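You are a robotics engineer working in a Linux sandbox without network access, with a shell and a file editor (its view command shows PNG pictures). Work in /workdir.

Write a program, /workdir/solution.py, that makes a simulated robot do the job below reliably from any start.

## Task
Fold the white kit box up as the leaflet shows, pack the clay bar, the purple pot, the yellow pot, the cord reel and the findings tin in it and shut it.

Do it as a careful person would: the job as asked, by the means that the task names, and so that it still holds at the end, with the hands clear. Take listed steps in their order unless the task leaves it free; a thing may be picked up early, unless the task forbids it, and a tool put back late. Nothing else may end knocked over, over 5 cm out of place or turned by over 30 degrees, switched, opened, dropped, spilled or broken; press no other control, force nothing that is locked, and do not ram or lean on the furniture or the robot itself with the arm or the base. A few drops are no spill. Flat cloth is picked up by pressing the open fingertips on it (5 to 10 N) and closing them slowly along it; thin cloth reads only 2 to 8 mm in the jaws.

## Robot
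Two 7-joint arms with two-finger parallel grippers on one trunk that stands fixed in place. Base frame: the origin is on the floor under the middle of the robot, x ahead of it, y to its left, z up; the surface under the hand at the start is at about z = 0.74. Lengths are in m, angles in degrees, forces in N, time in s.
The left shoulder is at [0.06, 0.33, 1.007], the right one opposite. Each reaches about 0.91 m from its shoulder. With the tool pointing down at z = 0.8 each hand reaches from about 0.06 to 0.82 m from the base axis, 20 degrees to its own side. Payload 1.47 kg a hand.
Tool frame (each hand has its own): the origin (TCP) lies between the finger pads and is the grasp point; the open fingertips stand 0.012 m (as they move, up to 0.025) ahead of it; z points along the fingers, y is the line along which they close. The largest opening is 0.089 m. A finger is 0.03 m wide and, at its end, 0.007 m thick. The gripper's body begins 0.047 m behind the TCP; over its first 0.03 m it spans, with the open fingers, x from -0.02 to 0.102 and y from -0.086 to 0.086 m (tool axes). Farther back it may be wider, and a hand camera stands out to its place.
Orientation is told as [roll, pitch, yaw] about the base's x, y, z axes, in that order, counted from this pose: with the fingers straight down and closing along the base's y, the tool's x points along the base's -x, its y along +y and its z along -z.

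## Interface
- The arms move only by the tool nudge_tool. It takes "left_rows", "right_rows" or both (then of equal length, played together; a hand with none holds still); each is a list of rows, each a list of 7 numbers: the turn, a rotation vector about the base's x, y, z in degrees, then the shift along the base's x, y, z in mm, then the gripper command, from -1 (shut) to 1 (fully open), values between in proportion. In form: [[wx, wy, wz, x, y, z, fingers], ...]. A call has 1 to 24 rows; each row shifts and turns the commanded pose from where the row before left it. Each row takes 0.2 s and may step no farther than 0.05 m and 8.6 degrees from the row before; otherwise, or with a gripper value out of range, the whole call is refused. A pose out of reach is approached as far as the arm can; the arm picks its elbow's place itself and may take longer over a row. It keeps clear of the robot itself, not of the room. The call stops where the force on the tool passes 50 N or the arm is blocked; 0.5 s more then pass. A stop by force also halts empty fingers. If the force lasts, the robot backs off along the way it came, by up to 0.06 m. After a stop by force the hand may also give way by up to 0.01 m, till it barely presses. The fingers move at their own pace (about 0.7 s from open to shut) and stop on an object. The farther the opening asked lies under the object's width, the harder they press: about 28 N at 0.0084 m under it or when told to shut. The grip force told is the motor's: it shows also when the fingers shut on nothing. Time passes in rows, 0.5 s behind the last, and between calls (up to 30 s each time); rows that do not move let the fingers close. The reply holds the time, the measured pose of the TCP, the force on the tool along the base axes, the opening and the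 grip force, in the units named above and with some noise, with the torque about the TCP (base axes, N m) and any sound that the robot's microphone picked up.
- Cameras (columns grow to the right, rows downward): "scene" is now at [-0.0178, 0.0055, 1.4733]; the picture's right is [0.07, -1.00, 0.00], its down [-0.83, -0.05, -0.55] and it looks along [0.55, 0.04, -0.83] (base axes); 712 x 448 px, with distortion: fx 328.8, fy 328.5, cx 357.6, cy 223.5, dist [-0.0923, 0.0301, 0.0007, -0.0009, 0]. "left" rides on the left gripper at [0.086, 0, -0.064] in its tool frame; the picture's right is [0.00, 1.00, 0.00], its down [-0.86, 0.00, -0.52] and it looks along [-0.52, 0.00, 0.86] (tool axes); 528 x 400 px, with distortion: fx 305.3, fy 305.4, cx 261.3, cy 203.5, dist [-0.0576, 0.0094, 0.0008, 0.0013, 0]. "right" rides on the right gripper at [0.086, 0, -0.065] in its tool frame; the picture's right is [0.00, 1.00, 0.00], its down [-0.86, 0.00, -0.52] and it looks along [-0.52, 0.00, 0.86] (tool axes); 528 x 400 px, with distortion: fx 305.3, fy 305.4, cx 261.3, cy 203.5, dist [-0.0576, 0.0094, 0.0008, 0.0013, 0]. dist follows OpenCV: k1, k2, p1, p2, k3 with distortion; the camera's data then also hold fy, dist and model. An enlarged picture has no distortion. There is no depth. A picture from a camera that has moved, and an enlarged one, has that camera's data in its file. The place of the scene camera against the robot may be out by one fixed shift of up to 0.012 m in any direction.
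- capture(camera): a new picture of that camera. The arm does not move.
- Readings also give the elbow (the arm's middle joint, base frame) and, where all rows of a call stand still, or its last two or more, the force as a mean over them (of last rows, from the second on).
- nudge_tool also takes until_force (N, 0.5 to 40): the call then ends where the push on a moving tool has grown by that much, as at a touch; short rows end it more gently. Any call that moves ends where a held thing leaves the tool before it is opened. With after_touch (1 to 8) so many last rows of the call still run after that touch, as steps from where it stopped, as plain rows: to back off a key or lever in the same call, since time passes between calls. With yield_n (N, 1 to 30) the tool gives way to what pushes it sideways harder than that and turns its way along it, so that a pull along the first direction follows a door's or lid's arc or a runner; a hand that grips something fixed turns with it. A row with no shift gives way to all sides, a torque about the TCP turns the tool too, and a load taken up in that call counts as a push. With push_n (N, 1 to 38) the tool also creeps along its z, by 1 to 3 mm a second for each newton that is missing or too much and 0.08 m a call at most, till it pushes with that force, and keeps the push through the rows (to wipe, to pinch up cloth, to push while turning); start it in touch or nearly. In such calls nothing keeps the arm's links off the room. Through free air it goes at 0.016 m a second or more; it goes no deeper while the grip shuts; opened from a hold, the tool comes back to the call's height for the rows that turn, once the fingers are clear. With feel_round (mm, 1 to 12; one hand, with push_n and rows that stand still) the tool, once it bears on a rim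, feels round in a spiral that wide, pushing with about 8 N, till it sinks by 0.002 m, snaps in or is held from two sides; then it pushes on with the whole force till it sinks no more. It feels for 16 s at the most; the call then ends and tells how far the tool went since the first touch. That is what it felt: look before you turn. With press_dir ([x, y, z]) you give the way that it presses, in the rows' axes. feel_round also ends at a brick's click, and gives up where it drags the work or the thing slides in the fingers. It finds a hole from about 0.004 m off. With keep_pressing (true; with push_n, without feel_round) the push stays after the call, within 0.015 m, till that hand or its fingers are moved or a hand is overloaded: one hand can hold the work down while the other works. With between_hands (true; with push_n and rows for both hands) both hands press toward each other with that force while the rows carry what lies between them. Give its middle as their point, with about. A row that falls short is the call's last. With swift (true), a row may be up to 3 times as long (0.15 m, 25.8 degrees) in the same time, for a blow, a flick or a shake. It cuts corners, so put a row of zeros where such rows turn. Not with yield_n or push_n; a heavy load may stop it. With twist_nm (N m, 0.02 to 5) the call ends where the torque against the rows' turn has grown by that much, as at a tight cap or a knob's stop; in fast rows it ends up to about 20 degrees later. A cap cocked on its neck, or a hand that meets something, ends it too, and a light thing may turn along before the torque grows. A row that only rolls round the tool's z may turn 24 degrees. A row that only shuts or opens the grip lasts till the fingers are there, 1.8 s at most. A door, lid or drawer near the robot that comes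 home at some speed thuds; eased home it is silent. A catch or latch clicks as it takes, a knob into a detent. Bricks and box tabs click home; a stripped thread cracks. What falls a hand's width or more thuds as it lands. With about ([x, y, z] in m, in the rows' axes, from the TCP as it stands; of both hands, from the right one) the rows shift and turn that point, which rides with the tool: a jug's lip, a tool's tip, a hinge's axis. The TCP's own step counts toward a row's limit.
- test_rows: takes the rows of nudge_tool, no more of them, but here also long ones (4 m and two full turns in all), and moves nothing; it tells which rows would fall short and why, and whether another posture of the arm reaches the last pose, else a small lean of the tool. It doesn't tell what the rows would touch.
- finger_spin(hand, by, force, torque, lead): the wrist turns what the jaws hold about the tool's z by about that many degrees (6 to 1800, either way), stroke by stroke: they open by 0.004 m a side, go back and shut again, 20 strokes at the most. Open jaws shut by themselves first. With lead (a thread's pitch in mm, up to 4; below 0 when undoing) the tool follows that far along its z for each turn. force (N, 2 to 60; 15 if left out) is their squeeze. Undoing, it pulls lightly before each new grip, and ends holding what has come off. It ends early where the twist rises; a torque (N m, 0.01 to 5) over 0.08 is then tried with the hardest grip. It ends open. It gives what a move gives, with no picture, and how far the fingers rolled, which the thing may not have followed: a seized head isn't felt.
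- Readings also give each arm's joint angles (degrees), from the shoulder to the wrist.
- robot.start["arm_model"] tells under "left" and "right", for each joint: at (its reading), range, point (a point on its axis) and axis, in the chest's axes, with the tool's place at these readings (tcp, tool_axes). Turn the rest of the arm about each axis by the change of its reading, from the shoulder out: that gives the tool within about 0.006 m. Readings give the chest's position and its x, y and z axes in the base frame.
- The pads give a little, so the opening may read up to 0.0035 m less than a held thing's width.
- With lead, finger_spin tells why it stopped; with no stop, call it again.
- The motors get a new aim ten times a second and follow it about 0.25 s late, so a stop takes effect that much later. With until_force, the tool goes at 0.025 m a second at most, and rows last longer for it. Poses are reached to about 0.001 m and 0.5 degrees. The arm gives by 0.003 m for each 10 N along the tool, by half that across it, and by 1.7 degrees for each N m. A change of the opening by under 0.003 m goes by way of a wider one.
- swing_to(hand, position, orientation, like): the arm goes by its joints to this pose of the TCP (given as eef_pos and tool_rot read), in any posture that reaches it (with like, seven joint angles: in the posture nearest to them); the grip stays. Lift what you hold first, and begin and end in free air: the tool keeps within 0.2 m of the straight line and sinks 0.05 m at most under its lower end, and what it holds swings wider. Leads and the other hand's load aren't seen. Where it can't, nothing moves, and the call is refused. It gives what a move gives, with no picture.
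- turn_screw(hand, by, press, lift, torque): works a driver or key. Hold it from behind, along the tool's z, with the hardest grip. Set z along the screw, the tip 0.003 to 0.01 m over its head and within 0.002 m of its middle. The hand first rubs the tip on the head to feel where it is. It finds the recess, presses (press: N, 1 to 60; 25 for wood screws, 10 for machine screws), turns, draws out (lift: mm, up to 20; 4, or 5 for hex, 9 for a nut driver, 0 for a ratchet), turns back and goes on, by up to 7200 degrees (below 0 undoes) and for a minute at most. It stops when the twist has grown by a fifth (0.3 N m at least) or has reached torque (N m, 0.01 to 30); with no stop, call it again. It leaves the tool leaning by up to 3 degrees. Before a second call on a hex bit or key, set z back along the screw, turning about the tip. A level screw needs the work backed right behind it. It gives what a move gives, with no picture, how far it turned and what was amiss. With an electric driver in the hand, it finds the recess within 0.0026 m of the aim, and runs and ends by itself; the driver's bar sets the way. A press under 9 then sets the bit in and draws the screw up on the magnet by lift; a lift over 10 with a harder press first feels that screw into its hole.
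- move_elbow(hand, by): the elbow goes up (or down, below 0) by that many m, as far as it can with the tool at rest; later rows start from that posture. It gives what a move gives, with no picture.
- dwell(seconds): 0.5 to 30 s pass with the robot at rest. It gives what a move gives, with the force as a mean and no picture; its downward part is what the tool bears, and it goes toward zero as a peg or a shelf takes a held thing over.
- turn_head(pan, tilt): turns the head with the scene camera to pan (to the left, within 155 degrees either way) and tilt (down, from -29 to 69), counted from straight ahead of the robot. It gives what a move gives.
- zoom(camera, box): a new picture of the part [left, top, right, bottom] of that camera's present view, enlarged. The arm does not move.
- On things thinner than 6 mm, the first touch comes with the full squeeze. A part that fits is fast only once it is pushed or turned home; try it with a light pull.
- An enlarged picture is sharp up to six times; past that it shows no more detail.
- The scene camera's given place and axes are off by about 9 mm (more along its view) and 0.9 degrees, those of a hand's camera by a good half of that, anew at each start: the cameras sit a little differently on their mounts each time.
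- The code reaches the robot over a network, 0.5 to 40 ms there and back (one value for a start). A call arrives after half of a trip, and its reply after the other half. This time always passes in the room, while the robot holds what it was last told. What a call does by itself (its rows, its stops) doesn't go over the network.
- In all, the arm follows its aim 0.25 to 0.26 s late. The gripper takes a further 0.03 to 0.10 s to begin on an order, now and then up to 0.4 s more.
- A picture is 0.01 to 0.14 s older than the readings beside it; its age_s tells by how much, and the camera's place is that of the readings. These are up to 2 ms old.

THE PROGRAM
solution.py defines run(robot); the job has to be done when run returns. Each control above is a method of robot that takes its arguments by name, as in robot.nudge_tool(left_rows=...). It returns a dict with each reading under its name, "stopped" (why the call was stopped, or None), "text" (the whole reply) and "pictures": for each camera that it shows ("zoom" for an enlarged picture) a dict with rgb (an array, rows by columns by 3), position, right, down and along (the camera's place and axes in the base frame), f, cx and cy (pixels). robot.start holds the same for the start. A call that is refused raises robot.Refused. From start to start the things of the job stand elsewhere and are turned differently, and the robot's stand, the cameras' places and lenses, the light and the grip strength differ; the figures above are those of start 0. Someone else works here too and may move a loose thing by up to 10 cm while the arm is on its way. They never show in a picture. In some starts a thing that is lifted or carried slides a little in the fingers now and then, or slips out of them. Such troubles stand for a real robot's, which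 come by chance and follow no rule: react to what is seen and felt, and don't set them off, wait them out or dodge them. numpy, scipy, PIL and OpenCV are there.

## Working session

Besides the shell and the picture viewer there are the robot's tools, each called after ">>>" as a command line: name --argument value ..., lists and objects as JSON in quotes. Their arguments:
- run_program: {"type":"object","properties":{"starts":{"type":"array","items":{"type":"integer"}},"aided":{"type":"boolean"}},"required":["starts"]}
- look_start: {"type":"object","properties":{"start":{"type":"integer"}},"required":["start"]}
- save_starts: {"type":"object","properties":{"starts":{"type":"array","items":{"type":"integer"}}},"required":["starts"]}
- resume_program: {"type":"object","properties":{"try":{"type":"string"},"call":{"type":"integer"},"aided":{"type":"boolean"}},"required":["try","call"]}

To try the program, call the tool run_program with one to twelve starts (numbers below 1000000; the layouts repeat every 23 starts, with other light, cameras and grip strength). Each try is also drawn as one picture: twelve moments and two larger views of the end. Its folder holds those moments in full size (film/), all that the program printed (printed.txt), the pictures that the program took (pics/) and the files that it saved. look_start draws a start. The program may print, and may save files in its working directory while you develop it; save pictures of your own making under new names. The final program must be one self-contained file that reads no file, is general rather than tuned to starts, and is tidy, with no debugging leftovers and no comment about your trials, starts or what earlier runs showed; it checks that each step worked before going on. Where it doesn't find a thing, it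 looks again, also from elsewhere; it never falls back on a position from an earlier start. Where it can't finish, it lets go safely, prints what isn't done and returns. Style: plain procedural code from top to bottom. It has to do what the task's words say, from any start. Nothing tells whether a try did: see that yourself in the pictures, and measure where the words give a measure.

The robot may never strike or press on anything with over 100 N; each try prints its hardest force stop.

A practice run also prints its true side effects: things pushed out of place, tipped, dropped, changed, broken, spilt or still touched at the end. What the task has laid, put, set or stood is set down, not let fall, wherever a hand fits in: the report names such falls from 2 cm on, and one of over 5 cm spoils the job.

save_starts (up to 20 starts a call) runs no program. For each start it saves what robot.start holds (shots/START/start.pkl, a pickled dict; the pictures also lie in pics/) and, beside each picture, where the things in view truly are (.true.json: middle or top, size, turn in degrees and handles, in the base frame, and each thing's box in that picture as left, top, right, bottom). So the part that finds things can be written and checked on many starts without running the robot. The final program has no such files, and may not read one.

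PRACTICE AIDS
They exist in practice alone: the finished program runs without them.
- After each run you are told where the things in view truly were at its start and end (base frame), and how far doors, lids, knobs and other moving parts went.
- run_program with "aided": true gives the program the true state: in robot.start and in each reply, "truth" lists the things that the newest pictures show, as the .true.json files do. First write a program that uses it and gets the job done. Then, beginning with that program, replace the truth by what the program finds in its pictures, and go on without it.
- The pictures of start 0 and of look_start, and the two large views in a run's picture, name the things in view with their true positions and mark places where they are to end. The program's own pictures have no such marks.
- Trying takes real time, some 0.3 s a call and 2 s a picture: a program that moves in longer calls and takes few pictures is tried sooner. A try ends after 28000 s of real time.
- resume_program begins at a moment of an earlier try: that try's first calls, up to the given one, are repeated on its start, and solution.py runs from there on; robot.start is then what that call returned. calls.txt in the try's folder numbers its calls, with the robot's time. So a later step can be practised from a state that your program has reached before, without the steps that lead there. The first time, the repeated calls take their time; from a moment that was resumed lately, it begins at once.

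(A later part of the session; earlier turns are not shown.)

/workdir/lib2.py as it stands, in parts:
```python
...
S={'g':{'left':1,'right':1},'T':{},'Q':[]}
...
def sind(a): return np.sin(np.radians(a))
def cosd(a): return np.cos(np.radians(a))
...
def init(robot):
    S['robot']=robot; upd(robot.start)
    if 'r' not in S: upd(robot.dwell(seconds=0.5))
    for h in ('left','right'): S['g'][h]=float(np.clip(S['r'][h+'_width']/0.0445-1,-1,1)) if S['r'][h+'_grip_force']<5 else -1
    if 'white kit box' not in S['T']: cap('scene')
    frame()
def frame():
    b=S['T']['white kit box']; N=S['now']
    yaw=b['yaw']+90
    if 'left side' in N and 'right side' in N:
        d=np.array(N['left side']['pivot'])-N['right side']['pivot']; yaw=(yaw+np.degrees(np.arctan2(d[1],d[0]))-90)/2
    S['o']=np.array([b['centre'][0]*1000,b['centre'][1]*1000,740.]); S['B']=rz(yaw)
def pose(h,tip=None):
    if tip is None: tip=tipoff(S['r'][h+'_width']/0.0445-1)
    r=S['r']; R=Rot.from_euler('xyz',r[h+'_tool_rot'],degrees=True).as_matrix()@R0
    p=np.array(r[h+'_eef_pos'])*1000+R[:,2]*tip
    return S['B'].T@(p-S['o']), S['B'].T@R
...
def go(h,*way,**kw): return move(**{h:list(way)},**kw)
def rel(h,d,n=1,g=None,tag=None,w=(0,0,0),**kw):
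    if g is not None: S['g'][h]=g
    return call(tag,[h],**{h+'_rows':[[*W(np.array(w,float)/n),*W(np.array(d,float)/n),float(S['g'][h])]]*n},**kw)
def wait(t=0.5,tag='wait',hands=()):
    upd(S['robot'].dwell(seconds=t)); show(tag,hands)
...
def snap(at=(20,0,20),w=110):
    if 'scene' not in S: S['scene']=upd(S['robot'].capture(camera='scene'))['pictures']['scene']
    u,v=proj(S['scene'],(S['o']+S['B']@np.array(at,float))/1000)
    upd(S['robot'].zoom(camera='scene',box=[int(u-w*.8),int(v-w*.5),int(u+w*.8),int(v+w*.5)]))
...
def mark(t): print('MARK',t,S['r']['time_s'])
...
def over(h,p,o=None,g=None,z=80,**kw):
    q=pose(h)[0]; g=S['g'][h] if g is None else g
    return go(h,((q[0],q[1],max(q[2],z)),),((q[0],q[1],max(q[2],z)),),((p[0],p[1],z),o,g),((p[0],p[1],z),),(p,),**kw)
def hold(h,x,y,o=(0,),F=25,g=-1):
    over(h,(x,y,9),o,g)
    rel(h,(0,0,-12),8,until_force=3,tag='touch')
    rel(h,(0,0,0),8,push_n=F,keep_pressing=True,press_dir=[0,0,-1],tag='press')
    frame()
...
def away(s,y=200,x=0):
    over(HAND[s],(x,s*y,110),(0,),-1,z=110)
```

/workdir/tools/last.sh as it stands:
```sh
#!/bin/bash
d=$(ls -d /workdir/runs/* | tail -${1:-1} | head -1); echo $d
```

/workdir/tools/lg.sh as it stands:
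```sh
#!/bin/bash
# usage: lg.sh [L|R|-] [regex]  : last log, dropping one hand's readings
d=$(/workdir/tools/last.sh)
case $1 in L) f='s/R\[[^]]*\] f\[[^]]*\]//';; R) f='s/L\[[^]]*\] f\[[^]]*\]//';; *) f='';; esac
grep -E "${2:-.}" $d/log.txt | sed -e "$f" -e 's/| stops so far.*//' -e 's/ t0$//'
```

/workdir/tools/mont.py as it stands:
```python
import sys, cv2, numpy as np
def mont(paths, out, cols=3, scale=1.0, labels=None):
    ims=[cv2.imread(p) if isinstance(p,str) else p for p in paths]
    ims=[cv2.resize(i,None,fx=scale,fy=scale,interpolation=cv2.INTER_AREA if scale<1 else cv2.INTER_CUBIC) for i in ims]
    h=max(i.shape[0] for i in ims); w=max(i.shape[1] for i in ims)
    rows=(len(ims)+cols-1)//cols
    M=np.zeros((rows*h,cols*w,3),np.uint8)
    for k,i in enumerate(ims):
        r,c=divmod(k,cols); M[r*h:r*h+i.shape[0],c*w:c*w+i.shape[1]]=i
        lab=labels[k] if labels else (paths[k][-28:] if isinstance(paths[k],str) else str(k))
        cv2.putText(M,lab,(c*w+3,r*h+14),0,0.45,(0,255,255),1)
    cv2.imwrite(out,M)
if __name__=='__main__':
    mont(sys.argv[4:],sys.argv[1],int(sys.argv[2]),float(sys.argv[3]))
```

>>> resume_program --try "035_start1" --call 139 --aided true

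```text
start 1: the program ran to its end; ended at 409 s after 83 calls; force stops 0; side effects: none; picture: runs/036_start1/film.png
truly, at the start (base frame, m): white kit box middle [0.452, 0.022, 0.741], turned -93.0 degrees; clay bar middle [0.616, -0.189, 0.751], turned 156.0 degrees; white kit box inside top [0.453, 0.022, 0.743], turned -93.0 degrees; purple pot middle [0.814, -0.069, 0.752], turned 102.0 degrees; yellow pot middle [0.819, -0.151, 0.752], turned -52.0 degrees; cord reel middle [0.519, -0.214, 0.752], turned 44.0 degrees; findings tin middle [0.431, -0.196, 0.75], turned 174.0 degrees; white kit box left side middle [0.457, 0.136, 0.741], turned to 0.0 degrees (shut 90.0, open 0.0); white kit box left front ear middle [0.355, 0.141, 0.741], turned to -0.0 degrees (shut 90.0, open 0.0); white kit box left back ear middle [0.558, 0.13, 0.741], turned to 0.0 degrees (shut 90.0, open 0.0); white kit box front wall middle [0.35, 0.027, 0.741], turned to -0.0 degrees (shut 90.0, open 0.0); white kit box back wall middle [0.553, 0.017, 0.741], turned to -0.0 degrees (shut 90.0, open 0.0); white kit box wall top middle [0.323, 0.029, 0.741], turned to -0.0 degrees (shut 90.0, open 0.0); white kit box inner wall middle [0.295, 0.03, 0.741], turned to 0.0 degrees (shut 90.0, open 0.0); white kit box right side middle [0.446, -0.091, 0.741], turned to 0.0 degrees (shut 90.0, open 0.0); leaflet middle [0.61, -0.359, 0.873], turned -180.0 degrees
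truly, at the end (base frame, m): white kit box middle [0.363, 0.033, 0.742], turned -97.0 degrees; clay bar middle [0.59, -0.172, 0.751], turned 152.0 degrees; white kit box inside top [0.365, 0.033, 0.743], turned -97.0 degrees; purple pot middle [0.814, -0.069, 0.752], turned 102.0 degrees; yellow pot middle [0.819, -0.151, 0.752], turned -52.0 degrees; cord reel middle [0.519, -0.214, 0.752], turned 44.0 degrees; findings tin middle [0.431, -0.196, 0.75], turned 174.0 degrees; white kit box right lid wing middle [0.552, -0.073, 0.76], turned to 98.5 degrees (shut 90.0, open 0.0); white kit box left lid wing middle [0.573, 0.092, 0.76], turned to 88.9 degrees (shut 90.0, open 0.0); white kit box left back ear middle [0.449, 0.085, 0.767], turned to 78.9 degrees (shut 90.0, open 0.0); white kit box right back ear middle [0.43, -0.038, 0.767], turned to 85.9 degrees (shut 90.0, open 0.0); leaflet middle [0.61, -0.359, 0.873], turned -180.0 degrees; white kit box lid flap middle [0.632, -0.001, 0.761], turned to 83.4 degrees (shut 90.0, open 0.0); white kit box lid middle [0.559, 0.008, 0.741], turned to 0.1 degrees (shut 90.0, open 0.0); white kit box back wall middle [0.464, 0.02, 0.742], turned to -0.2 degrees (shut 90.0, open 0.0); white kit box left side middle [0.374, 0.122, 0.766], turned to 89.0 degrees (shut 90.0, open 0.0)
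truly, parts that move: white kit box left side turns from 90 (shut) to 0 (open) degrees: 0 at the start, 0 to 89.1 on the way, 89 at the end; white kit box left front ear turns from 90 (shut) to 0 (open) degrees: -0 at the start, -0 to 90.7 on the way, 89.6 at the end; white kit box left back ear turns from 90 (shut) to 0 (open) degrees: 0 at the start, 0 to 78.9 on the way, 78.9 at the end; white kit box front wall turns from 90 (shut) to 0 (open) degrees: -0 at the start, -0 to 90.6 on the way, 89.4 at the end; white kit box back wall turns from 90 (shut) to 0 (open) degrees: -0 at the start, -0.2 to 1.1 on the way, -0.2 at the end; white kit box wall top turns from 90 (shut) to 0 (open) degrees: -0 at the start, -0 to 87.8 on the way, 86.1 at the end; white kit box inner wall turns from 90 (shut) to 0 (open) degrees: 0 at the start, 0 to 110.2 on the way, 93.1 at the end; white kit box right side turns from 90 (shut) to 0 (open) degrees: 0 at the start, 0 to 89.1 on the way, 89 at the end
```

```bash
cd /workdir; tools/lg.sh; d=$(tools/last.sh); python3 tools/mont.py view/a.png 3 0.7 $d/pics/*zoom.png
```

```text
[260] s: L[69.1 14.1 6. ] f[-10.9 -1.6 32.4] R[-60. -18. 77.4] f[0.4 -0.2 0.2] LS89 RS89 LF90 RF90 LB79 RB86 FW90 WT80 IW100 box[0 0 1] y-95
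[271] t: R[-74.9 -0. 53.5] f[-0.4 -0.2 0.7] STOP touch
[273] seat: R[-72.4 1.4 51.9] f[-5.3 -10.3 31.8] LF91 RF91 FW91 WT88 IW92 box[1 2 1] y-95
[274] up: R[-75.2 -1.2 66.1] f[-0.1 -0.3 -0.4] LF90 RF90 FW89 
[280] pinch: R[-74.3 -0.9 24.9] f[0.1 -0.3 -0.4] w10 IW93 
[282] drag: R[-178.3 -0.8 24.7] f[0.7 -0. 0.6] w10 box[-104 0 2] y-95
[293] touch: L[205.3 45.6 3.4] f[-0.2 0.4 -0.5] WT86 STOP touch
[295] press: L[207.4 44.6 2.8] f[-8.9 4.8 24.9] 
MARK held 294.8
[300] down: R[209.8 -136.9 0.5] f[0.1 0.1 -0.4] STOP touch
[302] edge: R[212.3 -130.9 0.4] f[-3. -14.5 7.9] box[1 -1 2] y-95
[304] arc28: R[213. -126.1 17.5] f[1.2 -13.4 2.4] RW25 
[306] arc55: R[214. -105.9 36.9] f[-1.9 -9.2 10.1] RW65 
[307] off: R[207.2 -138.3 47.5] f[-0.3 0.5 0.7] RW30 
[311] fold: R[210.7 -80.9 18. ] f[0.3 -2.8 3.2] RW126 
[312] fold: R[210.8 -75.2 14.6] f[1.7 -5.6 1.7] RW139 
[312] fold: R[208.9 -60.2 13.8] f[-0.8 -4.1 2.3] RW159 
[313] fold: R[209.1 -58.2 7.2] f[-3.2 -1.6 4.9] RW172 
[317] wait: R[209.2 -58.3 7.2] f[-2.6 -1.5 4.9] 
[319] off: R[208.7 -131.6 68.3] f[-0.3 0.4 -0.7] RW99 
[326] wait: 
[331] touch: R[204.6 -34.4 3.4] f[-0.1 -0. 1.5] STOP touch
[333] press: R[206.5 -33. 2.8] f[-8. -6.3 24.8] box[4 1 2] y-95
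[337] down: L[210.5 135.7 0.7] f[0.8 0.6 0.3] STOP touch
[340] edge: L[211.9 131.4 0.4] f[-2.6 13.4 5.9] 
[342] arc28: L[212.3 125.5 19.6] f[0.1 13.8 3.1] LW29 
[343] arc55: L[212.4 104.3 38.5] f[-3.3 7.1 9. ] LW70 
[344] off: L[207.9 138.7 48. ] f[-0.5 0.2 0.4] LW32 
[348] fold: L[211.1 81.7 18.4] f[-0.3 2.9 3.1] LW127 
[349] fold: L[210.7 73. 15.4] f[-0.4 4.4 1.8] LW144 
[350] fold: L[210.8 65.7 13.5] f[-0.5 8.7 4.4] LW156 
[351] fold: L[212.3 64.4 14.3] f[-0.3 1.5 3.2] STOP touch
[355] wait: L[212.5 64.6 14.4] f[-1.7 2.4 3.9] LW155 
[357] off: L[209. 129.6 69.8] f[0.1 -0.1 -0.6] LW89 
[364] wait: 
[368] touch: L[164.9 40.3 3.4] f[-0.9 -0.6 1.2] box[2 0 2] y-95 t0 STOP touch
[370] press: L[167.6 39.5 2.9] f[-8.4 5.9 24.6] box[4 -1 2] y-95
[375] down: R[316.9 -34.8 3.2] f[0.1 0.1 -0.7] STOP touch
[379] edge: R[310.9 -41.1 3.9] f[10.8 -2.2 0. ] FL1 box[-2 4 2] y-97
[381] arc28: R[303.2 -41.9 24.3] f[10.3 -3.6 2. ] FL32 
[382] arc55: R[287.7 -41.2 38.1] f[7.8 -5.3 6.7] FL62 
[383] off: R[317.2 -29.1 47.3] f[0.7 0.1 -0.1] FL29 
[387] fold: R[266.2 -34.6 19. ] f[2.7 0.6 2.7] FL118 
[388] fold: R[262.4 -35. 18.3] f[11. 1.6 6.1] FL125 
[389] fold: R[255.9 -36. 18.9] f[21.2 3.4 10.8] FL135 
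[390] fold: R[254.7 -33.4 16.2] f[24.2 3.4 24.5] FL144 
[394] wait: R[254.5 -33.2 15.9] f[23.7 1.5 24.3] FL146 
[396] off: R[289.7 -36.5 44.3] f[-1.1 0.2 -0.5] FL83 
[409] wait: 
```

View /workdir/view/a.png

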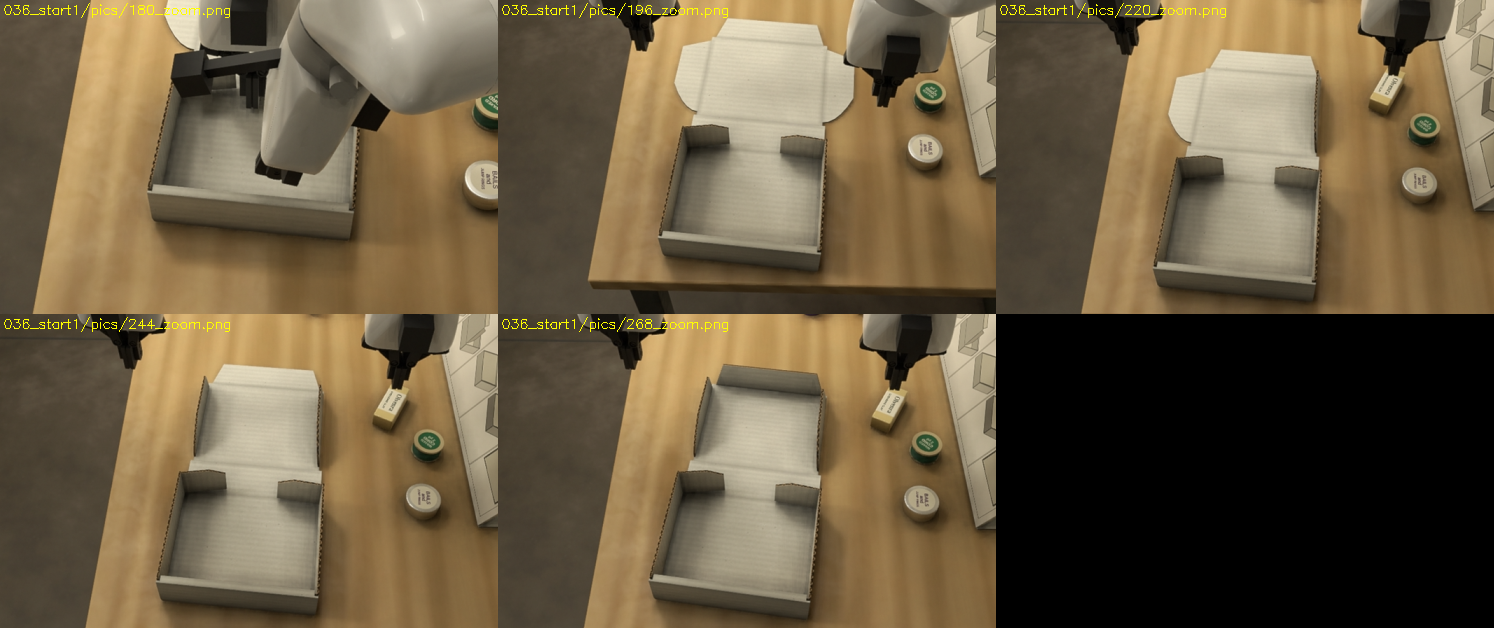

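```bash
cd /workdir; tail -3 runs/036_start1/calls.txt; 
cat lib2.py steps2.py > solution.py; cat >> solution.py <<E
def run(robot):
    init(robot); snap((100,0,0),150); h='right'; frame()
    hold('left',-40,45,(0,-10,15)); mark('held')
    over(h,(290,-20,6),(90,0,-10))
    rel(h,(-15,0,0),8,until_force=1.5,tag='touch')
    for a in (8,16,24,32,40):
        go(h,((76.6+(191.4+6)*cosd(a),-20,4+191.4*sind(a)),),step=8,tag=f'up{a}')
    snap((100,0,50),150)
    for a in (50,60,70,80,90,95):
        go(h,((76.6+170*cosd(a)+14,-20,1.5+170*sind(a)-10),(90,15,-10)),step=12,tag=f'up{a}')
    wait(8); snap((100,0,50),150)
    go(h,((200,-20,170),),tag='rel'); wait(3); snap((100,0,50),150)
E
```

```text
220 403.3 s nudge_tool
221 403.3 s zoom
222 408.8 s dwell
```

>>> resume_program --try "036_start1" --call 222 --aided true

```text
start 1: the program ran to its end; ended at 449 s after 24 calls; force stops 0; side effects: kit box is still touched; kit box left side is still touched; picture: runs/037_start1/film.png
truly, at the start (base frame, m): white kit box middle [0.452, 0.022, 0.741], turned -93.0 degrees; clay bar middle [0.616, -0.189, 0.751], turned 156.0 degrees; white kit box inside top [0.453, 0.022, 0.743], turned -93.0 degrees; purple pot middle [0.814, -0.069, 0.752], turned 102.0 degrees; yellow pot middle [0.819, -0.151, 0.752], turned -52.0 degrees; cord reel middle [0.519, -0.214, 0.752], turned 44.0 degrees; findings tin middle [0.431, -0.196, 0.75], turned 174.0 degrees; white kit box left side middle [0.457, 0.136, 0.741], turned to 0.0 degrees (shut 90.0, open 0.0); white kit box left front ear middle [0.355, 0.141, 0.741], turned to -0.0 degrees (shut 90.0, open 0.0); white kit box left back ear middle [0.558, 0.13, 0.741], turned to 0.0 degrees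 (shut 90.0, open 0.0); white kit box front wall middle [0.35, 0.027, 0.741], turned to -0.0 degrees (shut 90.0, open 0.0); white kit box back wall middle [0.553, 0.017, 0.741], turned to -0.0 degrees (shut 90.0, open 0.0); white kit box wall top middle [0.323, 0.029, 0.741], turned to -0.0 degrees (shut 90.0, open 0.0); white kit box inner wall middle [0.295, 0.03, 0.741], turned to 0.0 degrees (shut 90.0, open 0.0); white kit box right side middle [0.446, -0.091, 0.741], turned to 0.0 degrees (shut 90.0, open 0.0); leaflet middle [0.61, -0.359, 0.873], turned -180.0 degrees
truly, at the end (base frame, m): white kit box middle [0.365, 0.032, 0.741], turned -97.0 degrees; clay bar middle [0.59, -0.172, 0.751], turned 152.0 degrees; white kit box inside top [0.366, 0.031, 0.743], turned -97.0 degrees; purple pot middle [0.814, -0.069, 0.752], turned 102.0 degrees; yellow pot middle [0.819, -0.151, 0.752], turned -52.0 degrees; cord reel middle [0.519, -0.214, 0.752], turned 44.0 degrees; findings tin middle [0.431, -0.196, 0.75], turned 174.0 degrees; white kit box left front ear middle [0.299, 0.1, 0.766], turned to 89.6 degrees (shut 90.0, open 0.0); white kit box inner wall middle [0.296, 0.04, 0.767], turned to 93.1 degrees (shut 90.0, open 0.0); white kit box left side middle [0.376, 0.12, 0.766], turned to 89.8 degrees (shut 90.0, open 0.0); white kit box front wall middle [0.289, 0.041, 0.766], turned to 89.4 degrees (shut 90.0, open 0.0); white kit box wall top middle [0.292, 0.041, 0.791], turned to 86.0 degrees (shut 90.0, open 0.0); white kit box right front ear middle [0.284, -0.019, 0.767], turned to 89.6 degrees (shut 90.0, open 0.0); white kit box left back ear middle [0.45, 0.083, 0.766], turned to 78.9 degrees (shut 90.0, open 0.0); white kit box right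 side middle [0.354, -0.057, 0.766], turned to 89.0 degrees (shut 90.0, open 0.0); white kit box back wall middle [0.465, 0.019, 0.742], turned to 0.0 degrees (shut 90.0, open 0.0)
truly, parts that move: white kit box left side turns from 90 (shut) to 0 (open) degrees: 0 at the start, 0 to 89.8 on the way, 89.8 at the end; white kit box left front ear turns from 90 (shut) to 0 (open) degrees: -0 at the start, -0 to 90.7 on the way, 89.6 at the end; white kit box left back ear turns from 90 (shut) to 0 (open) degrees: 0 at the start, 0 to 78.9 on the way, 78.9 at the end; white kit box front wall turns from 90 (shut) to 0 (open) degrees: -0 at the start, -0 to 90.6 on the way, 89.4 at the end; white kit box back wall turns from 90 (shut) to 0 (open) degrees: -0 at the start, -0.2 to 0.2 on the way, 0 at the end; white kit box wall top turns from 90 (shut) to 0 (open) degrees: -0 at the start, -0 to 87.8 on the way, 86 at the end; white kit box inner wall turns from 90 (shut) to 0 (open) degrees: 0 at the start, 0 to 99.5 on the way, 93.1 at the end; white kit box right side turns from 90 (shut) to 0 (open) degrees: 0 at the start, 0 to 89.1 on the way, 89 at the end
```

```bash
cd /workdir; tools/lg.sh; d=$(tools/last.sh); python3 tools/mont.py view/a.png 3 0.7 $d/pics/*zoom.png
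```

```text
[413] touch: L[-41.2 45.4 7. ] f[0. 0.5 1. ] LS89 RS89 LF90 RF90 LB79 FW89 WT86 IW93 RW98 box[1 0 1] y-97 t0 STOP touch
[415] press: L[-40.4 45.1 6. ] f[-4.8 1.4 24.1] 
MARK held 414.8
[421] touch: R[282.9 -20.2 7.8] f[-0.1 -0.5 -0.4] FL91 STOP touch
[422] up8: R[274.1 -20.7 31. ] f[3.7 -1.1 0.3] LID5 FL114 
[425] up16: R[264.9 -19.3 55.8] f[0.5 -0.7 -0.7] LID3 FL100 
[426] up24: R[255.3 -18.9 80.4] f[0.2 0.2 -0.6] LID-0 FL84 
[427] up32: R[244.8 -20.8 106.6] f[-0.2 -0.5 -0.1] 
[429] up40: R[226.9 -20.6 126.4] f[-0.7 -0.5 0.7] 
[430] up50: R[200.4 -19.6 122.5] f[0.2 -0.3 -0.6] 
[431] up60: R[175.5 -20.4 138.3] f[0.1 0.2 -0.8] 
[432] up70: R[149.2 -21. 151. ] f[-0.6 -0.1 -0.6] 
[434] up80: R[119.8 -19.8 158.9] f[0. 0. -0.4] 
[435] up90: R[90.9 -19.5 162.1] f[0. 0. -0.3] 
[436] up95: R[75.6 -19.9 160.5] f[0. -0.2 -0.3] 
[444] wait: 
[446] rel: R[199.6 -18.4 169.9] f[-0.8 -0.2 0.4] 
[449] wait: 
```

View /workdir/view/a.png

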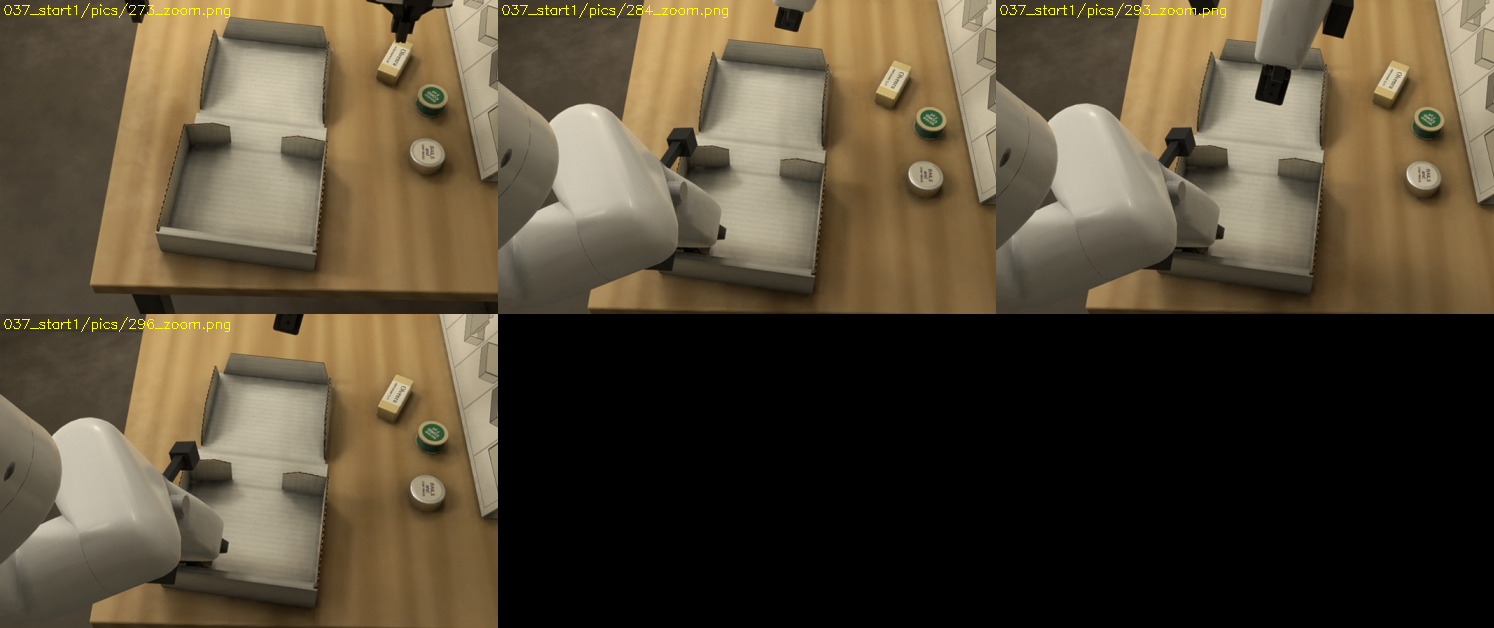

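```bash
cd /workdir; 
cat lib2.py steps2.py > solution.py; cat >> solution.py <<E
def run(robot):
    init(robot); snap((100,0,0),150); h='right'; frame()
    hold('left',-35,30,(0,0,10)); mark('held')
    over(h,(210,-82,70),(0,15,0),-0.3); go(h,((205,-83,14),))
    rel(h,(0,0,0),1,g=-1,tag='pinch')
    v=pose(h)[0]-(76.6,0,1.5)
    for a in (10,20,30,40,50,60):
        go(h,((76.6+v[0]*cosd(a)-v[2]*sind(a),v[1],1.5+v[0]*sind(a)+v[2]*cosd(a)),(0,15-a*0.6,0)),step=10,tag=f'up{a}')
    snap((100,0,50),150); wait(3)
    rel(h,(0,0,0),3,g=-0.3,tag='open'); rel(h,(0,0,80),3,tag='off'); away(-1,170,200); wait(3); snap((100,0,50),150)
E
```

```text
(no output)
```

>>> resume_program --try "036_start1" --call 222 --aided true

```text
start 1: the program ran to its end; ended at 439 s after 21 calls; force stops 0; side effects: kit box is still touched; picture: runs/038_start1/film.png
truly, at the start (base frame, m): white kit box middle [0.452, 0.022, 0.741], turned -93.0 degrees; clay bar middle [0.616, -0.189, 0.751], turned 156.0 degrees; white kit box inside top [0.453, 0.022, 0.743], turned -93.0 degrees; purple pot middle [0.814, -0.069, 0.752], turned 102.0 degrees; yellow pot middle [0.819, -0.151, 0.752], turned -52.0 degrees; cord reel middle [0.519, -0.214, 0.752], turned 44.0 degrees; findings tin middle [0.431, -0.196, 0.75], turned 174.0 degrees; white kit box left side middle [0.457, 0.136, 0.741], turned to 0.0 degrees (shut 90.0, open 0.0); white kit box left front ear middle [0.355, 0.141, 0.741], turned to -0.0 degrees (shut 90.0, open 0.0); white kit box left back ear middle [0.558, 0.13, 0.741], turned to 0.0 degrees (shut 90.0, open 0.0); white kit box front wall middle [0.35, 0.027, 0.741], turned to -0.0 degrees (shut 90.0, open 0.0); white kit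 box back wall middle [0.553, 0.017, 0.741], turned to -0.0 degrees (shut 90.0, open 0.0); white kit box wall top middle [0.323, 0.029, 0.741], turned to -0.0 degrees (shut 90.0, open 0.0); white kit box inner wall middle [0.295, 0.03, 0.741], turned to 0.0 degrees (shut 90.0, open 0.0); white kit box right side middle [0.446, -0.091, 0.741], turned to 0.0 degrees (shut 90.0, open 0.0); leaflet middle [0.61, -0.359, 0.873], turned -180.0 degrees
truly, at the end (base frame, m): white kit box middle [0.365, 0.031, 0.741], turned -97.0 degrees; clay bar middle [0.59, -0.172, 0.751], turned 152.0 degrees; white kit box inside top [0.367, 0.031, 0.743], turned -97.0 degrees; purple pot middle [0.814, -0.069, 0.752], turned 102.0 degrees; yellow pot middle [0.819, -0.151, 0.752], turned -52.0 degrees; cord reel middle [0.519, -0.214, 0.752], turned 44.0 degrees; findings tin middle [0.431, -0.196, 0.75], turned 174.0 degrees; white kit box inner wall middle [0.296, 0.04, 0.767], turned to 95.0 degrees (shut 90.0, open 0.0); white kit box front wall middle [0.289, 0.041, 0.766], turned to 89.4 degrees (shut 90.0, open 0.0); white kit box wall top middle [0.292, 0.04, 0.791], turned to 84.1 degrees (shut 90.0, open 0.0); white kit box left side middle [0.376, 0.12, 0.766], turned to 88.8 degrees (shut 90.0, open 0.0); white kit box right front ear middle [0.285, -0.019, 0.767], turned to 89.6 degrees (shut 90.0, open 0.0); white kit box right lid wing middle [0.538, -0.075, 0.805], turned to 89.9 degrees (shut 90.0, open 0.0); white kit box left back ear middle [0.447, 0.084, 0.766], turned to 87.6 degrees (shut 90.0, open 0.0); white kit box right side middle [0.354, -0.057, 0.766], turned to 88.9 degrees (shut 90.0, open 0.0); white kit box back wall middle [0.464, 0.019, 0.751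], turned to 22.7 degrees (shut 90.0, open 0.0)
truly, parts that move: white kit box left side turns from 90 (shut) to 0 (open) degrees: 0 at the start, 0 to 89 on the way, 88.8 at the end; white kit box left front ear turns from 90 (shut) to 0 (open) degrees: -0 at the start, -0 to 89.9 on the way, 89.9 at the end; white kit box left back ear turns from 90 (shut) to 0 (open) degrees: 0 at the start, 0 to 87.6 on the way, 87.6 at the end; white kit box front wall turns from 90 (shut) to 0 (open) degrees: -0 at the start, -0 to 89.4 on the way, 89.4 at the end; white kit box back wall turns from 90 (shut) to 0 (open) degrees: -0 at the start, -0.2 to 22.7 on the way, 22.7 at the end; white kit box wall top turns from 90 (shut) to 0 (open) degrees: -0 at the start, -0 to 86.1 on the way, 84.1 at the end; white kit box inner wall turns from 90 (shut) to 0 (open) degrees: 0 at the start, 0 to 95 on the way, 95 at the end; white kit box right side turns from 90 (shut) to 0 (open) degrees: 0 at the start, 0 to 89 on the way, 88.9 at the end
```

```bash
cd /workdir; tools/lg.sh; d=$(tools/last.sh); python3 tools/mont.py view/a.png 3 0.7 $d/pics/*zoom.png
```

```text
[413] touch: L[-36.2 30.5 4.1] f[-0.2 0.6 0.9] LS89 RS89 LF90 RF90 LB79 FW89 WT86 IW93 RW98 box[0 0 1] y-97 t0 STOP touch
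[415] press: L[-36.1 30.3 3.1] f[-8.6 4.8 26.6] 
MARK held 415.2
[419] pinch: R[205. -84.2 11.2] f[0.9 -2.1 -0.1] w3 FL84 RW90 
[420] up10: R[202.1 -84.4 30.8] f[4.1 -1.7 -3.9] w3 LID-6 
[422] up20: R[194.4 -84.8 54.4] f[5.5 -1.6 -4.6] w3 LID-5 
[423] up30: R[183. -85.1 74.3] f[4.5 -3.5 -5.1] w3 LID3 box[0 -1 3] y-97 t1
[424] up40: R[168.6 -83.8 91.6] f[4.3 -2.8 -4.6] w3 WT84 IW95 LID-8 box[1 -1 1] y-97
[425] up50: R[151.1 -83.9 106.2] f[4.6 -1.3 -3.1] w3 LID-12 
[426] up60: R[132.1 -85.2 117.1] f[4.1 -2.6 -5.7] w3 
[430] wait: 
[432] open: R[131.9 -85.4 118.1] f[-0.6 -1. 0.2] w31 LB88 RB88 
[433] off: R[129.9 -82.2 201.8] f[1. -0.5 0.6] w31 BW23 
[439] wait: 
```

View /workdir/view/a.png

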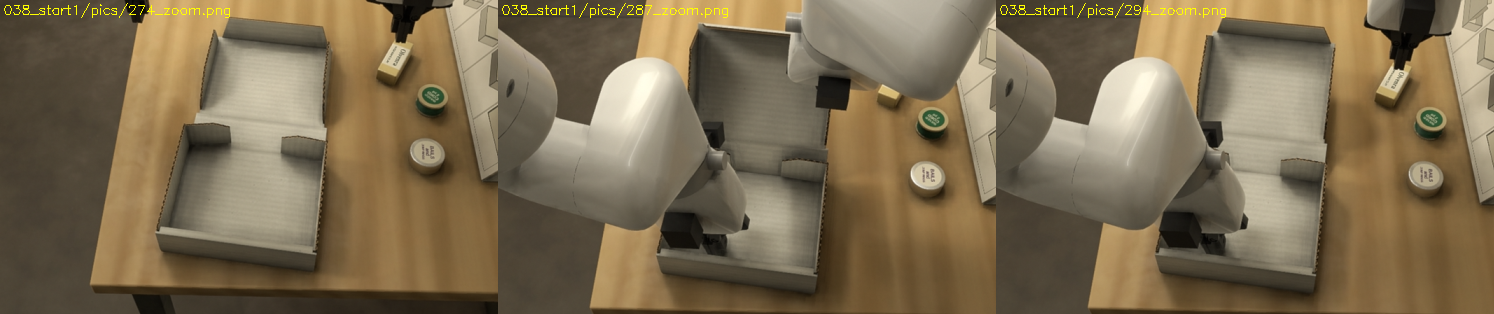

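```bash
cd /workdir; tail -12 runs/038_start1/calls.txt | head -12
cat lib2.py steps2.py > solution.py; cat >> solution.py <<E
def run(robot):
    init(robot); snap((100,0,50),150); h='right'; frame(); S['g'][h]=-1
    v=np.array([128,-85,10])
    for a in (70,80,90):
        go(h,((76.6+v[0]*cosd(a)-v[2]*sind(a),v[1],1.5+v[0]*sind(a)+v[2]*cosd(a)),(0,-21,0)),step=10,tag=f'up{a}')
    snap((100,0,50),150); wait(8)
    go(h,((110,-85,124),),step=10,tag='back'); rel(h,(0,0,0),3,g=-0.3,tag='open'); rel(h,(-10,0,80),3,tag='off'); away(-1,170,200); wait(3); snap((100,0,50),150)
    mark('lid up')
    go(h,((260,-170,200),(90,0,0),-1),((260,-20,200),),((260,-20,100),),tag='behind')
    P=lambda x,z:((x,-20,z),)
    go(h,*[P(76.6+191*cosd(a)+13,191*sind(a)-22) for a in (40,50,60,70,80,90)],step=15,tag='up'); snap((100,0,50),150)
    for a in (100,110,120):
        go(h,P(76.6+120*cosd(a)+9,50.7+120*sind(a)),step=15,tag=f'lid{a}')
    snap((100,0,50),150); mark('120')
E
```

```text
232 421.6 s nudge_tool
233 422.8 s nudge_tool
234 424.0 s nudge_tool
235 425.1 s nudge_tool
236 426.2 s nudge_tool
237 426.2 s zoom
238 429.8 s dwell
239 432.1 s nudge_tool
240 433.3 s nudge_tool
241 435.4 s nudge_tool
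242 438.9 s dwell
243 438.9 s zoom
```

>>> resume_program --try "038_start1" --call 236 --aided true

```text
start 1: the program ran to its end; ended at 461 s after 20 calls; force stops 0; side effects: kit box is still touched; kit box lid is still touched; kit box flap is still touched; picture: runs/039_start1/film.png
truly, at the start (base frame, m): white kit box middle [0.452, 0.022, 0.741], turned -93.0 degrees; clay bar middle [0.616, -0.189, 0.751], turned 156.0 degrees; white kit box inside top [0.453, 0.022, 0.743], turned -93.0 degrees; purple pot middle [0.814, -0.069, 0.752], turned 102.0 degrees; yellow pot middle [0.819, -0.151, 0.752], turned -52.0 degrees; cord reel middle [0.519, -0.214, 0.752], turned 44.0 degrees; findings tin middle [0.431, -0.196, 0.75], turned 174.0 degrees; white kit box left side middle [0.457, 0.136, 0.741], turned to 0.0 degrees (shut 90.0, open 0.0); white kit box left front ear middle [0.355, 0.141, 0.741], turned to -0.0 degrees (shut 90.0, open 0.0); white kit box left back ear middle [0.558, 0.13, 0.741], turned to 0.0 degrees (shut 90.0, open 0.0); white kit box front wall middle [0.35, 0.027, 0.741], turned to -0.0 degrees (shut 90.0, open 0.0); white kit box back wall middle [0.553, 0.017, 0.741], turned to -0.0 degrees (shut 90.0, open 0.0); white kit box wall top middle [0.323, 0.029, 0.741], turned to -0.0 degrees (shut 90.0, open 0.0); white kit box inner wall middle [0.295, 0.03, 0.741], turned to 0.0 degrees (shut 90.0, open 0.0); white kit box right side middle [0.446, -0.091, 0.741], turned to 0.0 degrees (shut 90.0, open 0.0); leaflet middle [0.61, -0.359, 0.873], turned -180.0 degrees
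truly, at the end (base frame, m): white kit box middle [0.356, 0.033, 0.745], turned -101.0 degrees; clay bar middle [0.59, -0.172, 0.751], turned 152.0 degrees; white kit box inside top [0.358, 0.033, 0.747], turned -101.0 degrees; cord reel middle [0.519, -0.214, 0.752], turned 44.0 degrees; findings tin middle [0.431, -0.196, 0.75], turned 174.0 degrees; white kit box inner wall middle [0.287, 0.047, 0.768], turned to 95.0 degrees (shut 90.0, open 0.0); white kit box lid flap middle [0.365, 0.032, 0.922], turned to 68.5 degrees (shut 90.0, open 0.0); white kit box front wall middle [0.28, 0.048, 0.766], turned to 89.4 degrees (shut 90.0, open 0.0); white kit box wall top middle [0.282, 0.048, 0.791], turned to 84.1 degrees (shut 90.0, open 0.0); white kit box left side middle [0.372, 0.121, 0.769], turned to 88.8 degrees (shut 90.0, open 0.0); white kit box lid middle [0.415, 0.022, 0.859], turned to 43.8 degrees (shut 90.0, open 0.0); white kit box right lid wing middle [0.382, -0.057, 0.855], turned to 89.8 degrees (shut 90.0, open 0.0); white kit box right front ear middle [0.272, -0.012, 0.767], turned to 89.6 degrees (shut 90.0, open 0.0); white kit box left back ear middle [0.44, 0.08, 0.773], turned to 87.9 degrees (shut 90.0, open 0.0); white kit box back wall middle [0.439, 0.017, 0.772], turned to 69.6 degrees (shut 90.0, open 0.0); white kit box right side middle [0.338, -0.054, 0.77], turned to 88.9 degrees (shut 90.0, open 0.0)
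truly, parts that move: white kit box left side turns from 90 (shut) to 0 (open) degrees: 0 at the start, 0 to 89 on the way, 88.8 at the end; white kit box left front ear turns from 90 (shut) to 0 (open) degrees: -0 at the start, -0 to 89.9 on the way, 89.9 at the end; white kit box left back ear turns from 90 (shut) to 0 (open) degrees: 0 at the start, 0 to 102.9 on the way, 87.9 at the end; white kit box front wall turns from 90 (shut) to 0 (open) degrees: -0 at the start, -0 to 89.4 on the way, 89.4 at the end; white kit box back wall turns from 90 (shut) to 0 (open) degrees: -0 at the start, -0.2 to 91 on the way, 69.6 at the end; white kit box wall top turns from 90 (shut) to 0 (open) degrees: -0 at the start, -0 to 86.1 on the way, 84.1 at the end; white kit box inner wall turns from 90 (shut) to 0 (open) degrees: 0 at the start, 0 to 95 on the way, 95 at the end; white kit box right side turns from 90 (shut) to 0 (open) degrees: 0 at the start, 0 to 89 on the way, 88.9 at the end
```

```bash
cd /workdir; tools/lg.sh; d=$(tools/last.sh); python3 tools/mont.py view/a.png 3 0.7 $d/pics/*zoom.png
```

```text
[428] up70: R[111.4 -85. 124.8] f[3.8 -2. -5.2] w3 LS89 LF90 RF90 LB88 FW89 WT84 IW95 BW76 LID-13 FL84 RW90 box[0 0 2] y-97
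[429] up80: R[90.2 -85.8 129.6] f[7.5 -4. -5.3] w3 LB90 BW90 LID-22 
[430] up90: R[71.9 -89.7 132.5] f[13.8 -10.3 -2.2] w4 LB97 LID-17 FL80 RW89 box[-6 -3 3] y-100 t1
[438] wait: LB103 box[-6 -1 2] y-100 t1
[440] back: R[104.6 -79.6 126.8] f[0.6 -9.3 5.8] w3 LB88 BW69 LID2 RW90 box[1 4 1] y-96
[442] open: R[104.4 -79.6 128.6] f[-0.5 -0.6 -0.6] w31 RS89 RB89 BW40 
[443] off: R[92.1 -77.4 206. ] f[-1. 0.2 -0.5] w31 
[449] wait: 
MARK lid up 449.4
[454] behind: R[259.6 -19.8 101.4] f[0.5 0.8 0.7] LID-6 
[458] up: R[90.7 -20.8 169.9] f[0.5 0.2 -0.5] LB90 BW90 LID1 FL82 box[1 2 1] y-97
[459] lid100: R[70.2 -22.7 169.9] f[8.3 -2.2 1. ] BW79 LID23 box[0 2 3] y-97 t2
[460] lid110: R[53.8 -24. 169.4] f[18.3 -9.6 8.7] LB88 BW68 LID41 box[-1 1 7] y-98 t4
[461] lid120: R[39.9 -25.8 162.4] f[32.6 -21.5 16.6] BW70 LID44 FL69 box[-9 0 5] y-101 t3 | right hand out of reach, approached as far as the arm can: row 3 (row 3: the arm would meet the other arm; short by 0.005 m and 0.0 degrees)
```

View /workdir/view/a.png

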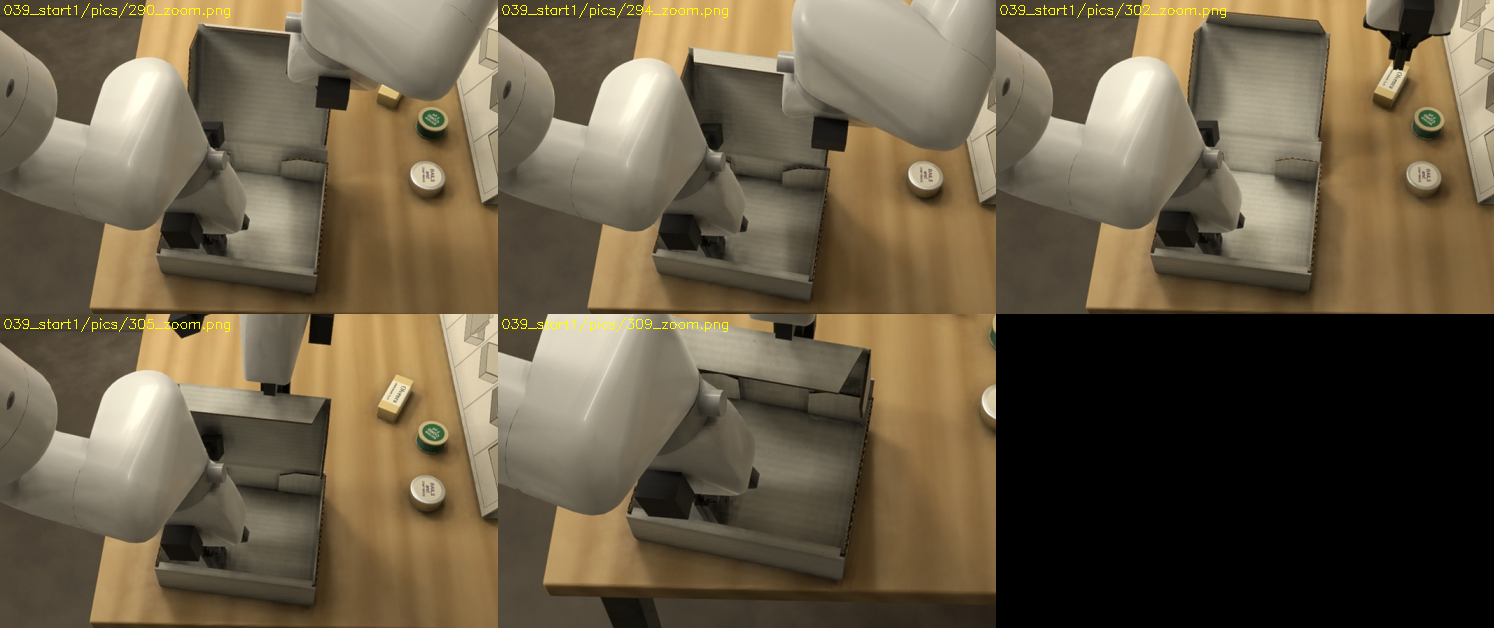

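```bash
cd /workdir; tail -14 runs/039_start1/calls.txt | head -9
cat lib2.py steps2.py > solution.py; cat >> solution.py <<E
def run(robot):
    init(robot); snap((100,0,50),150); h='right'; frame(); S['g'][h]=-1
    rel('left',(0,0,80),3); go('left',((-110,60,110),(180,-25,15)),((-110,50,38),)); rel('left',(20,0,0),8,until_force=1,tag='stop'); frame()
    mark('backstop')
    go(h,((260,-170,200),(90,0,0),-1),((260,-20,200),),((260,-20,100),),tag='behind')
    P=lambda x,z:((x,-10,z),)
    go(h,*[P(76.6+191*cosd(a)+13,191*sind(a)-22) for a in (40,50,60,70,80,90)],step=15,tag='up'); snap((100,0,50),150)
    for a in (100,110,120,130,140,150,155,160):
        q=np.interp(a,[90,140],[120,100])
        go(h,P(76.6+q*cosd(a)+1.5*sind(a)+np.interp(a,[100,120],[11,6]),50.7+q*sind(a)-1.5*cosd(a)),step=15,tag=f'lid{a}')
        if a in (120,140,160): snap((0,0,50),130)
    mark('160')
E
```

```text
243 438.2 s dwell
244 439.8 s nudge_tool
245 441.7 s nudge_tool
246 442.8 s nudge_tool
247 445.9 s nudge_tool
248 449.4 s dwell
249 449.4 s zoom
250 453.9 s nudge_tool
251 457.8 s nudge_tool
```

>>> resume_program --try "039_start1" --call 248 --aided true

```text
start 1: the program ran to its end; ended at 474 s after 20 calls; force stops 0; side effects: kit box front is still touched; kit box lid is still touched; picture: runs/040_start1/film.png
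truly, at the start (base frame, m): white kit box middle [0.452, 0.022, 0.741], turned -93.0 degrees; clay bar middle [0.616, -0.189, 0.751], turned 156.0 degrees; white kit box inside top [0.453, 0.022, 0.743], turned -93.0 degrees; purple pot middle [0.814, -0.069, 0.752], turned 102.0 degrees; yellow pot middle [0.819, -0.151, 0.752], turned -52.0 degrees; cord reel middle [0.519, -0.214, 0.752], turned 44.0 degrees; findings tin middle [0.431, -0.196, 0.75], turned 174.0 degrees; white kit box left side middle [0.457, 0.136, 0.741], turned to 0.0 degrees (shut 90.0, open 0.0); white kit box left front ear middle [0.355, 0.141, 0.741], turned to -0.0 degrees (shut 90.0, open 0.0); white kit box left back ear middle [0.558, 0.13, 0.741], turned to 0.0 degrees (shut 90.0, open 0.0); white kit box front wall middle [0.35, 0.027, 0.741], turned to -0.0 degrees (shut 90.0, open 0.0); white kit box back wall middle [0.553, 0.017, 0.741], turned to -0.0 degrees (shut 90.0, open 0.0); white kit box wall top middle [0.323, 0.029, 0.741], turned to -0.0 degrees (shut 90.0, open 0.0); white kit box inner wall middle [0.295, 0.03, 0.741], turned to 0.0 degrees (shut 90.0, open 0.0); white kit box right side middle [0.446, -0.091, 0.741], turned to 0.0 degrees (shut 90.0, open 0.0); leaflet middle [0.61, -0.359, 0.873], turned -180.0 degrees
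truly, at the end (base frame, m): white kit box middle [0.361, 0.032, 0.741], turned -103.0 degrees; clay bar middle [0.59, -0.172, 0.751], turned 152.0 degrees; white kit box inside top [0.363, 0.031, 0.743], turned -103.0 degrees; purple pot middle [0.814, -0.069, 0.752], turned 102.0 degrees; cord reel middle [0.519, -0.214, 0.752], turned 44.0 degrees; findings tin middle [0.431, -0.196, 0.75], turned 174.0 degrees; white kit box lid middle [0.371, 0.03, 0.817], turned to 68.2 degrees (shut 90.0, open 0.0); white kit box left front ear middle [0.304, 0.107, 0.767], turned to 89.9 degrees (shut 90.0, open 0.0); white kit box wall top middle [0.29, 0.048, 0.791], turned to 83.8 degrees (shut 90.0, open 0.0); white kit box front wall middle [0.287, 0.049, 0.766], turned to 89.5 degrees (shut 90.0, open 0.0); white kit box lid flap middle [0.297, 0.047, 0.825], turned to 84.0 degrees (shut 90.0, open 0.0); white kit box inner wall middle [0.294, 0.047, 0.767], turned to 95.3 degrees (shut 90.0, open 0.0); white kit box right lid wing middle [0.342, -0.051, 0.8], turned to 89.8 degrees (shut 90.0, open 0.0); white kit box left lid wing middle [0.38, 0.114, 0.8], turned to 89.8 degrees (shut 90.0, open 0.0); white kit box right front ear middle [0.276, -0.01, 0.767], turned to 89.6 degrees (shut 90.0, open 0.0); white kit box left side middle [0.382, 0.119, 0.766], turned to 88.8 degrees (shut 90.0, open 0.0)
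truly, parts that move: white kit box left side turns from 90 (shut) to 0 (open) degrees: 0 at the start, 0 to 88.8 on the way, 88.8 at the end; white kit box left front ear turns from 90 (shut) to 0 (open) degrees: -0 at the start, -0 to 89.9 on the way, 89.9 at the end; white kit box left back ear turns from 90 (shut) to 0 (open) degrees: 0 at the start, 0 to 87.6 on the way, 87.5 at the end; white kit box front wall turns from 90 (shut) to 0 (open) degrees: -0 at the start, -0 to 89.5 on the way, 89.5 at the end; white kit box back wall turns from 90 (shut) to 0 (open) degrees: -0 at the start, -0 to 91 on the way, 40.1 at the end; white kit box wall top turns from 90 (shut) to 0 (open) degrees: -0 at the start, -0 to 84.2 on the way, 83.8 at the end; white kit box inner wall turns from 90 (shut) to 0 (open) degrees: 0 at the start, 0 to 95.3 on the way, 95.3 at the end; white kit box right side turns from 90 (shut) to 0 (open) degrees: 0 at the start, 0 to 89 on the way, 88.9 at the end
```

```bash
cd /workdir; tools/lg.sh; d=$(tools/last.sh); python3 tools/mont.py view/a.png 3 0.7 $d/pics/*zoom.png
```

```text
[459] stop: L[-90.5 48.9 38.7] f[-0.3 -0.4 0.6] LS89 RS89 LF90 LB88 FW89 WT84 IW95 FL80 RW90 box[1 0 2] y-97
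MARK backstop 459.0
[463] behind: R[260. -19.6 99.7] f[0.3 -0.6 1.4] LID-6 LW90 
[467] up: R[89.1 -11.3 168.2] f[-0.8 -0.5 0.4] LID1 FL84 box[-1 0 2] y-99
[468] lid100: R[69.6 -9.6 166.1] f[0.1 -0.5 -0.6] LID8 
[469] lid110: R[48.4 -10. 158.2] f[1. -0.8 1.6] LID18 box[-3 0 2] y-100
[470] lid120: R[29. -10. 144.4] f[-0.1 -0. 1.8] LID29 
[471] lid130: R[16.9 -10.9 131.1] f[0.5 -0.9 0.8] RF90 LID38 box[-4 -1 2] y-102
[472] lid140: R[6.5 -9. 115.3] f[0.5 -0.7 0.7] LID48 
[473] lid150: R[-3. -9.4 101.8] f[-0. -1.3 -0.1] LID58 
[474] lid155: R[-7. -11.1 94.9] f[-0.6 -0.8 0.5] LID62 box[-5 -4 1] y-103
[474] lid160: R[-10.8 -9.5 86.1] f[0.8 -0.4 0.3] LID68 
MARK 160 474.4
```

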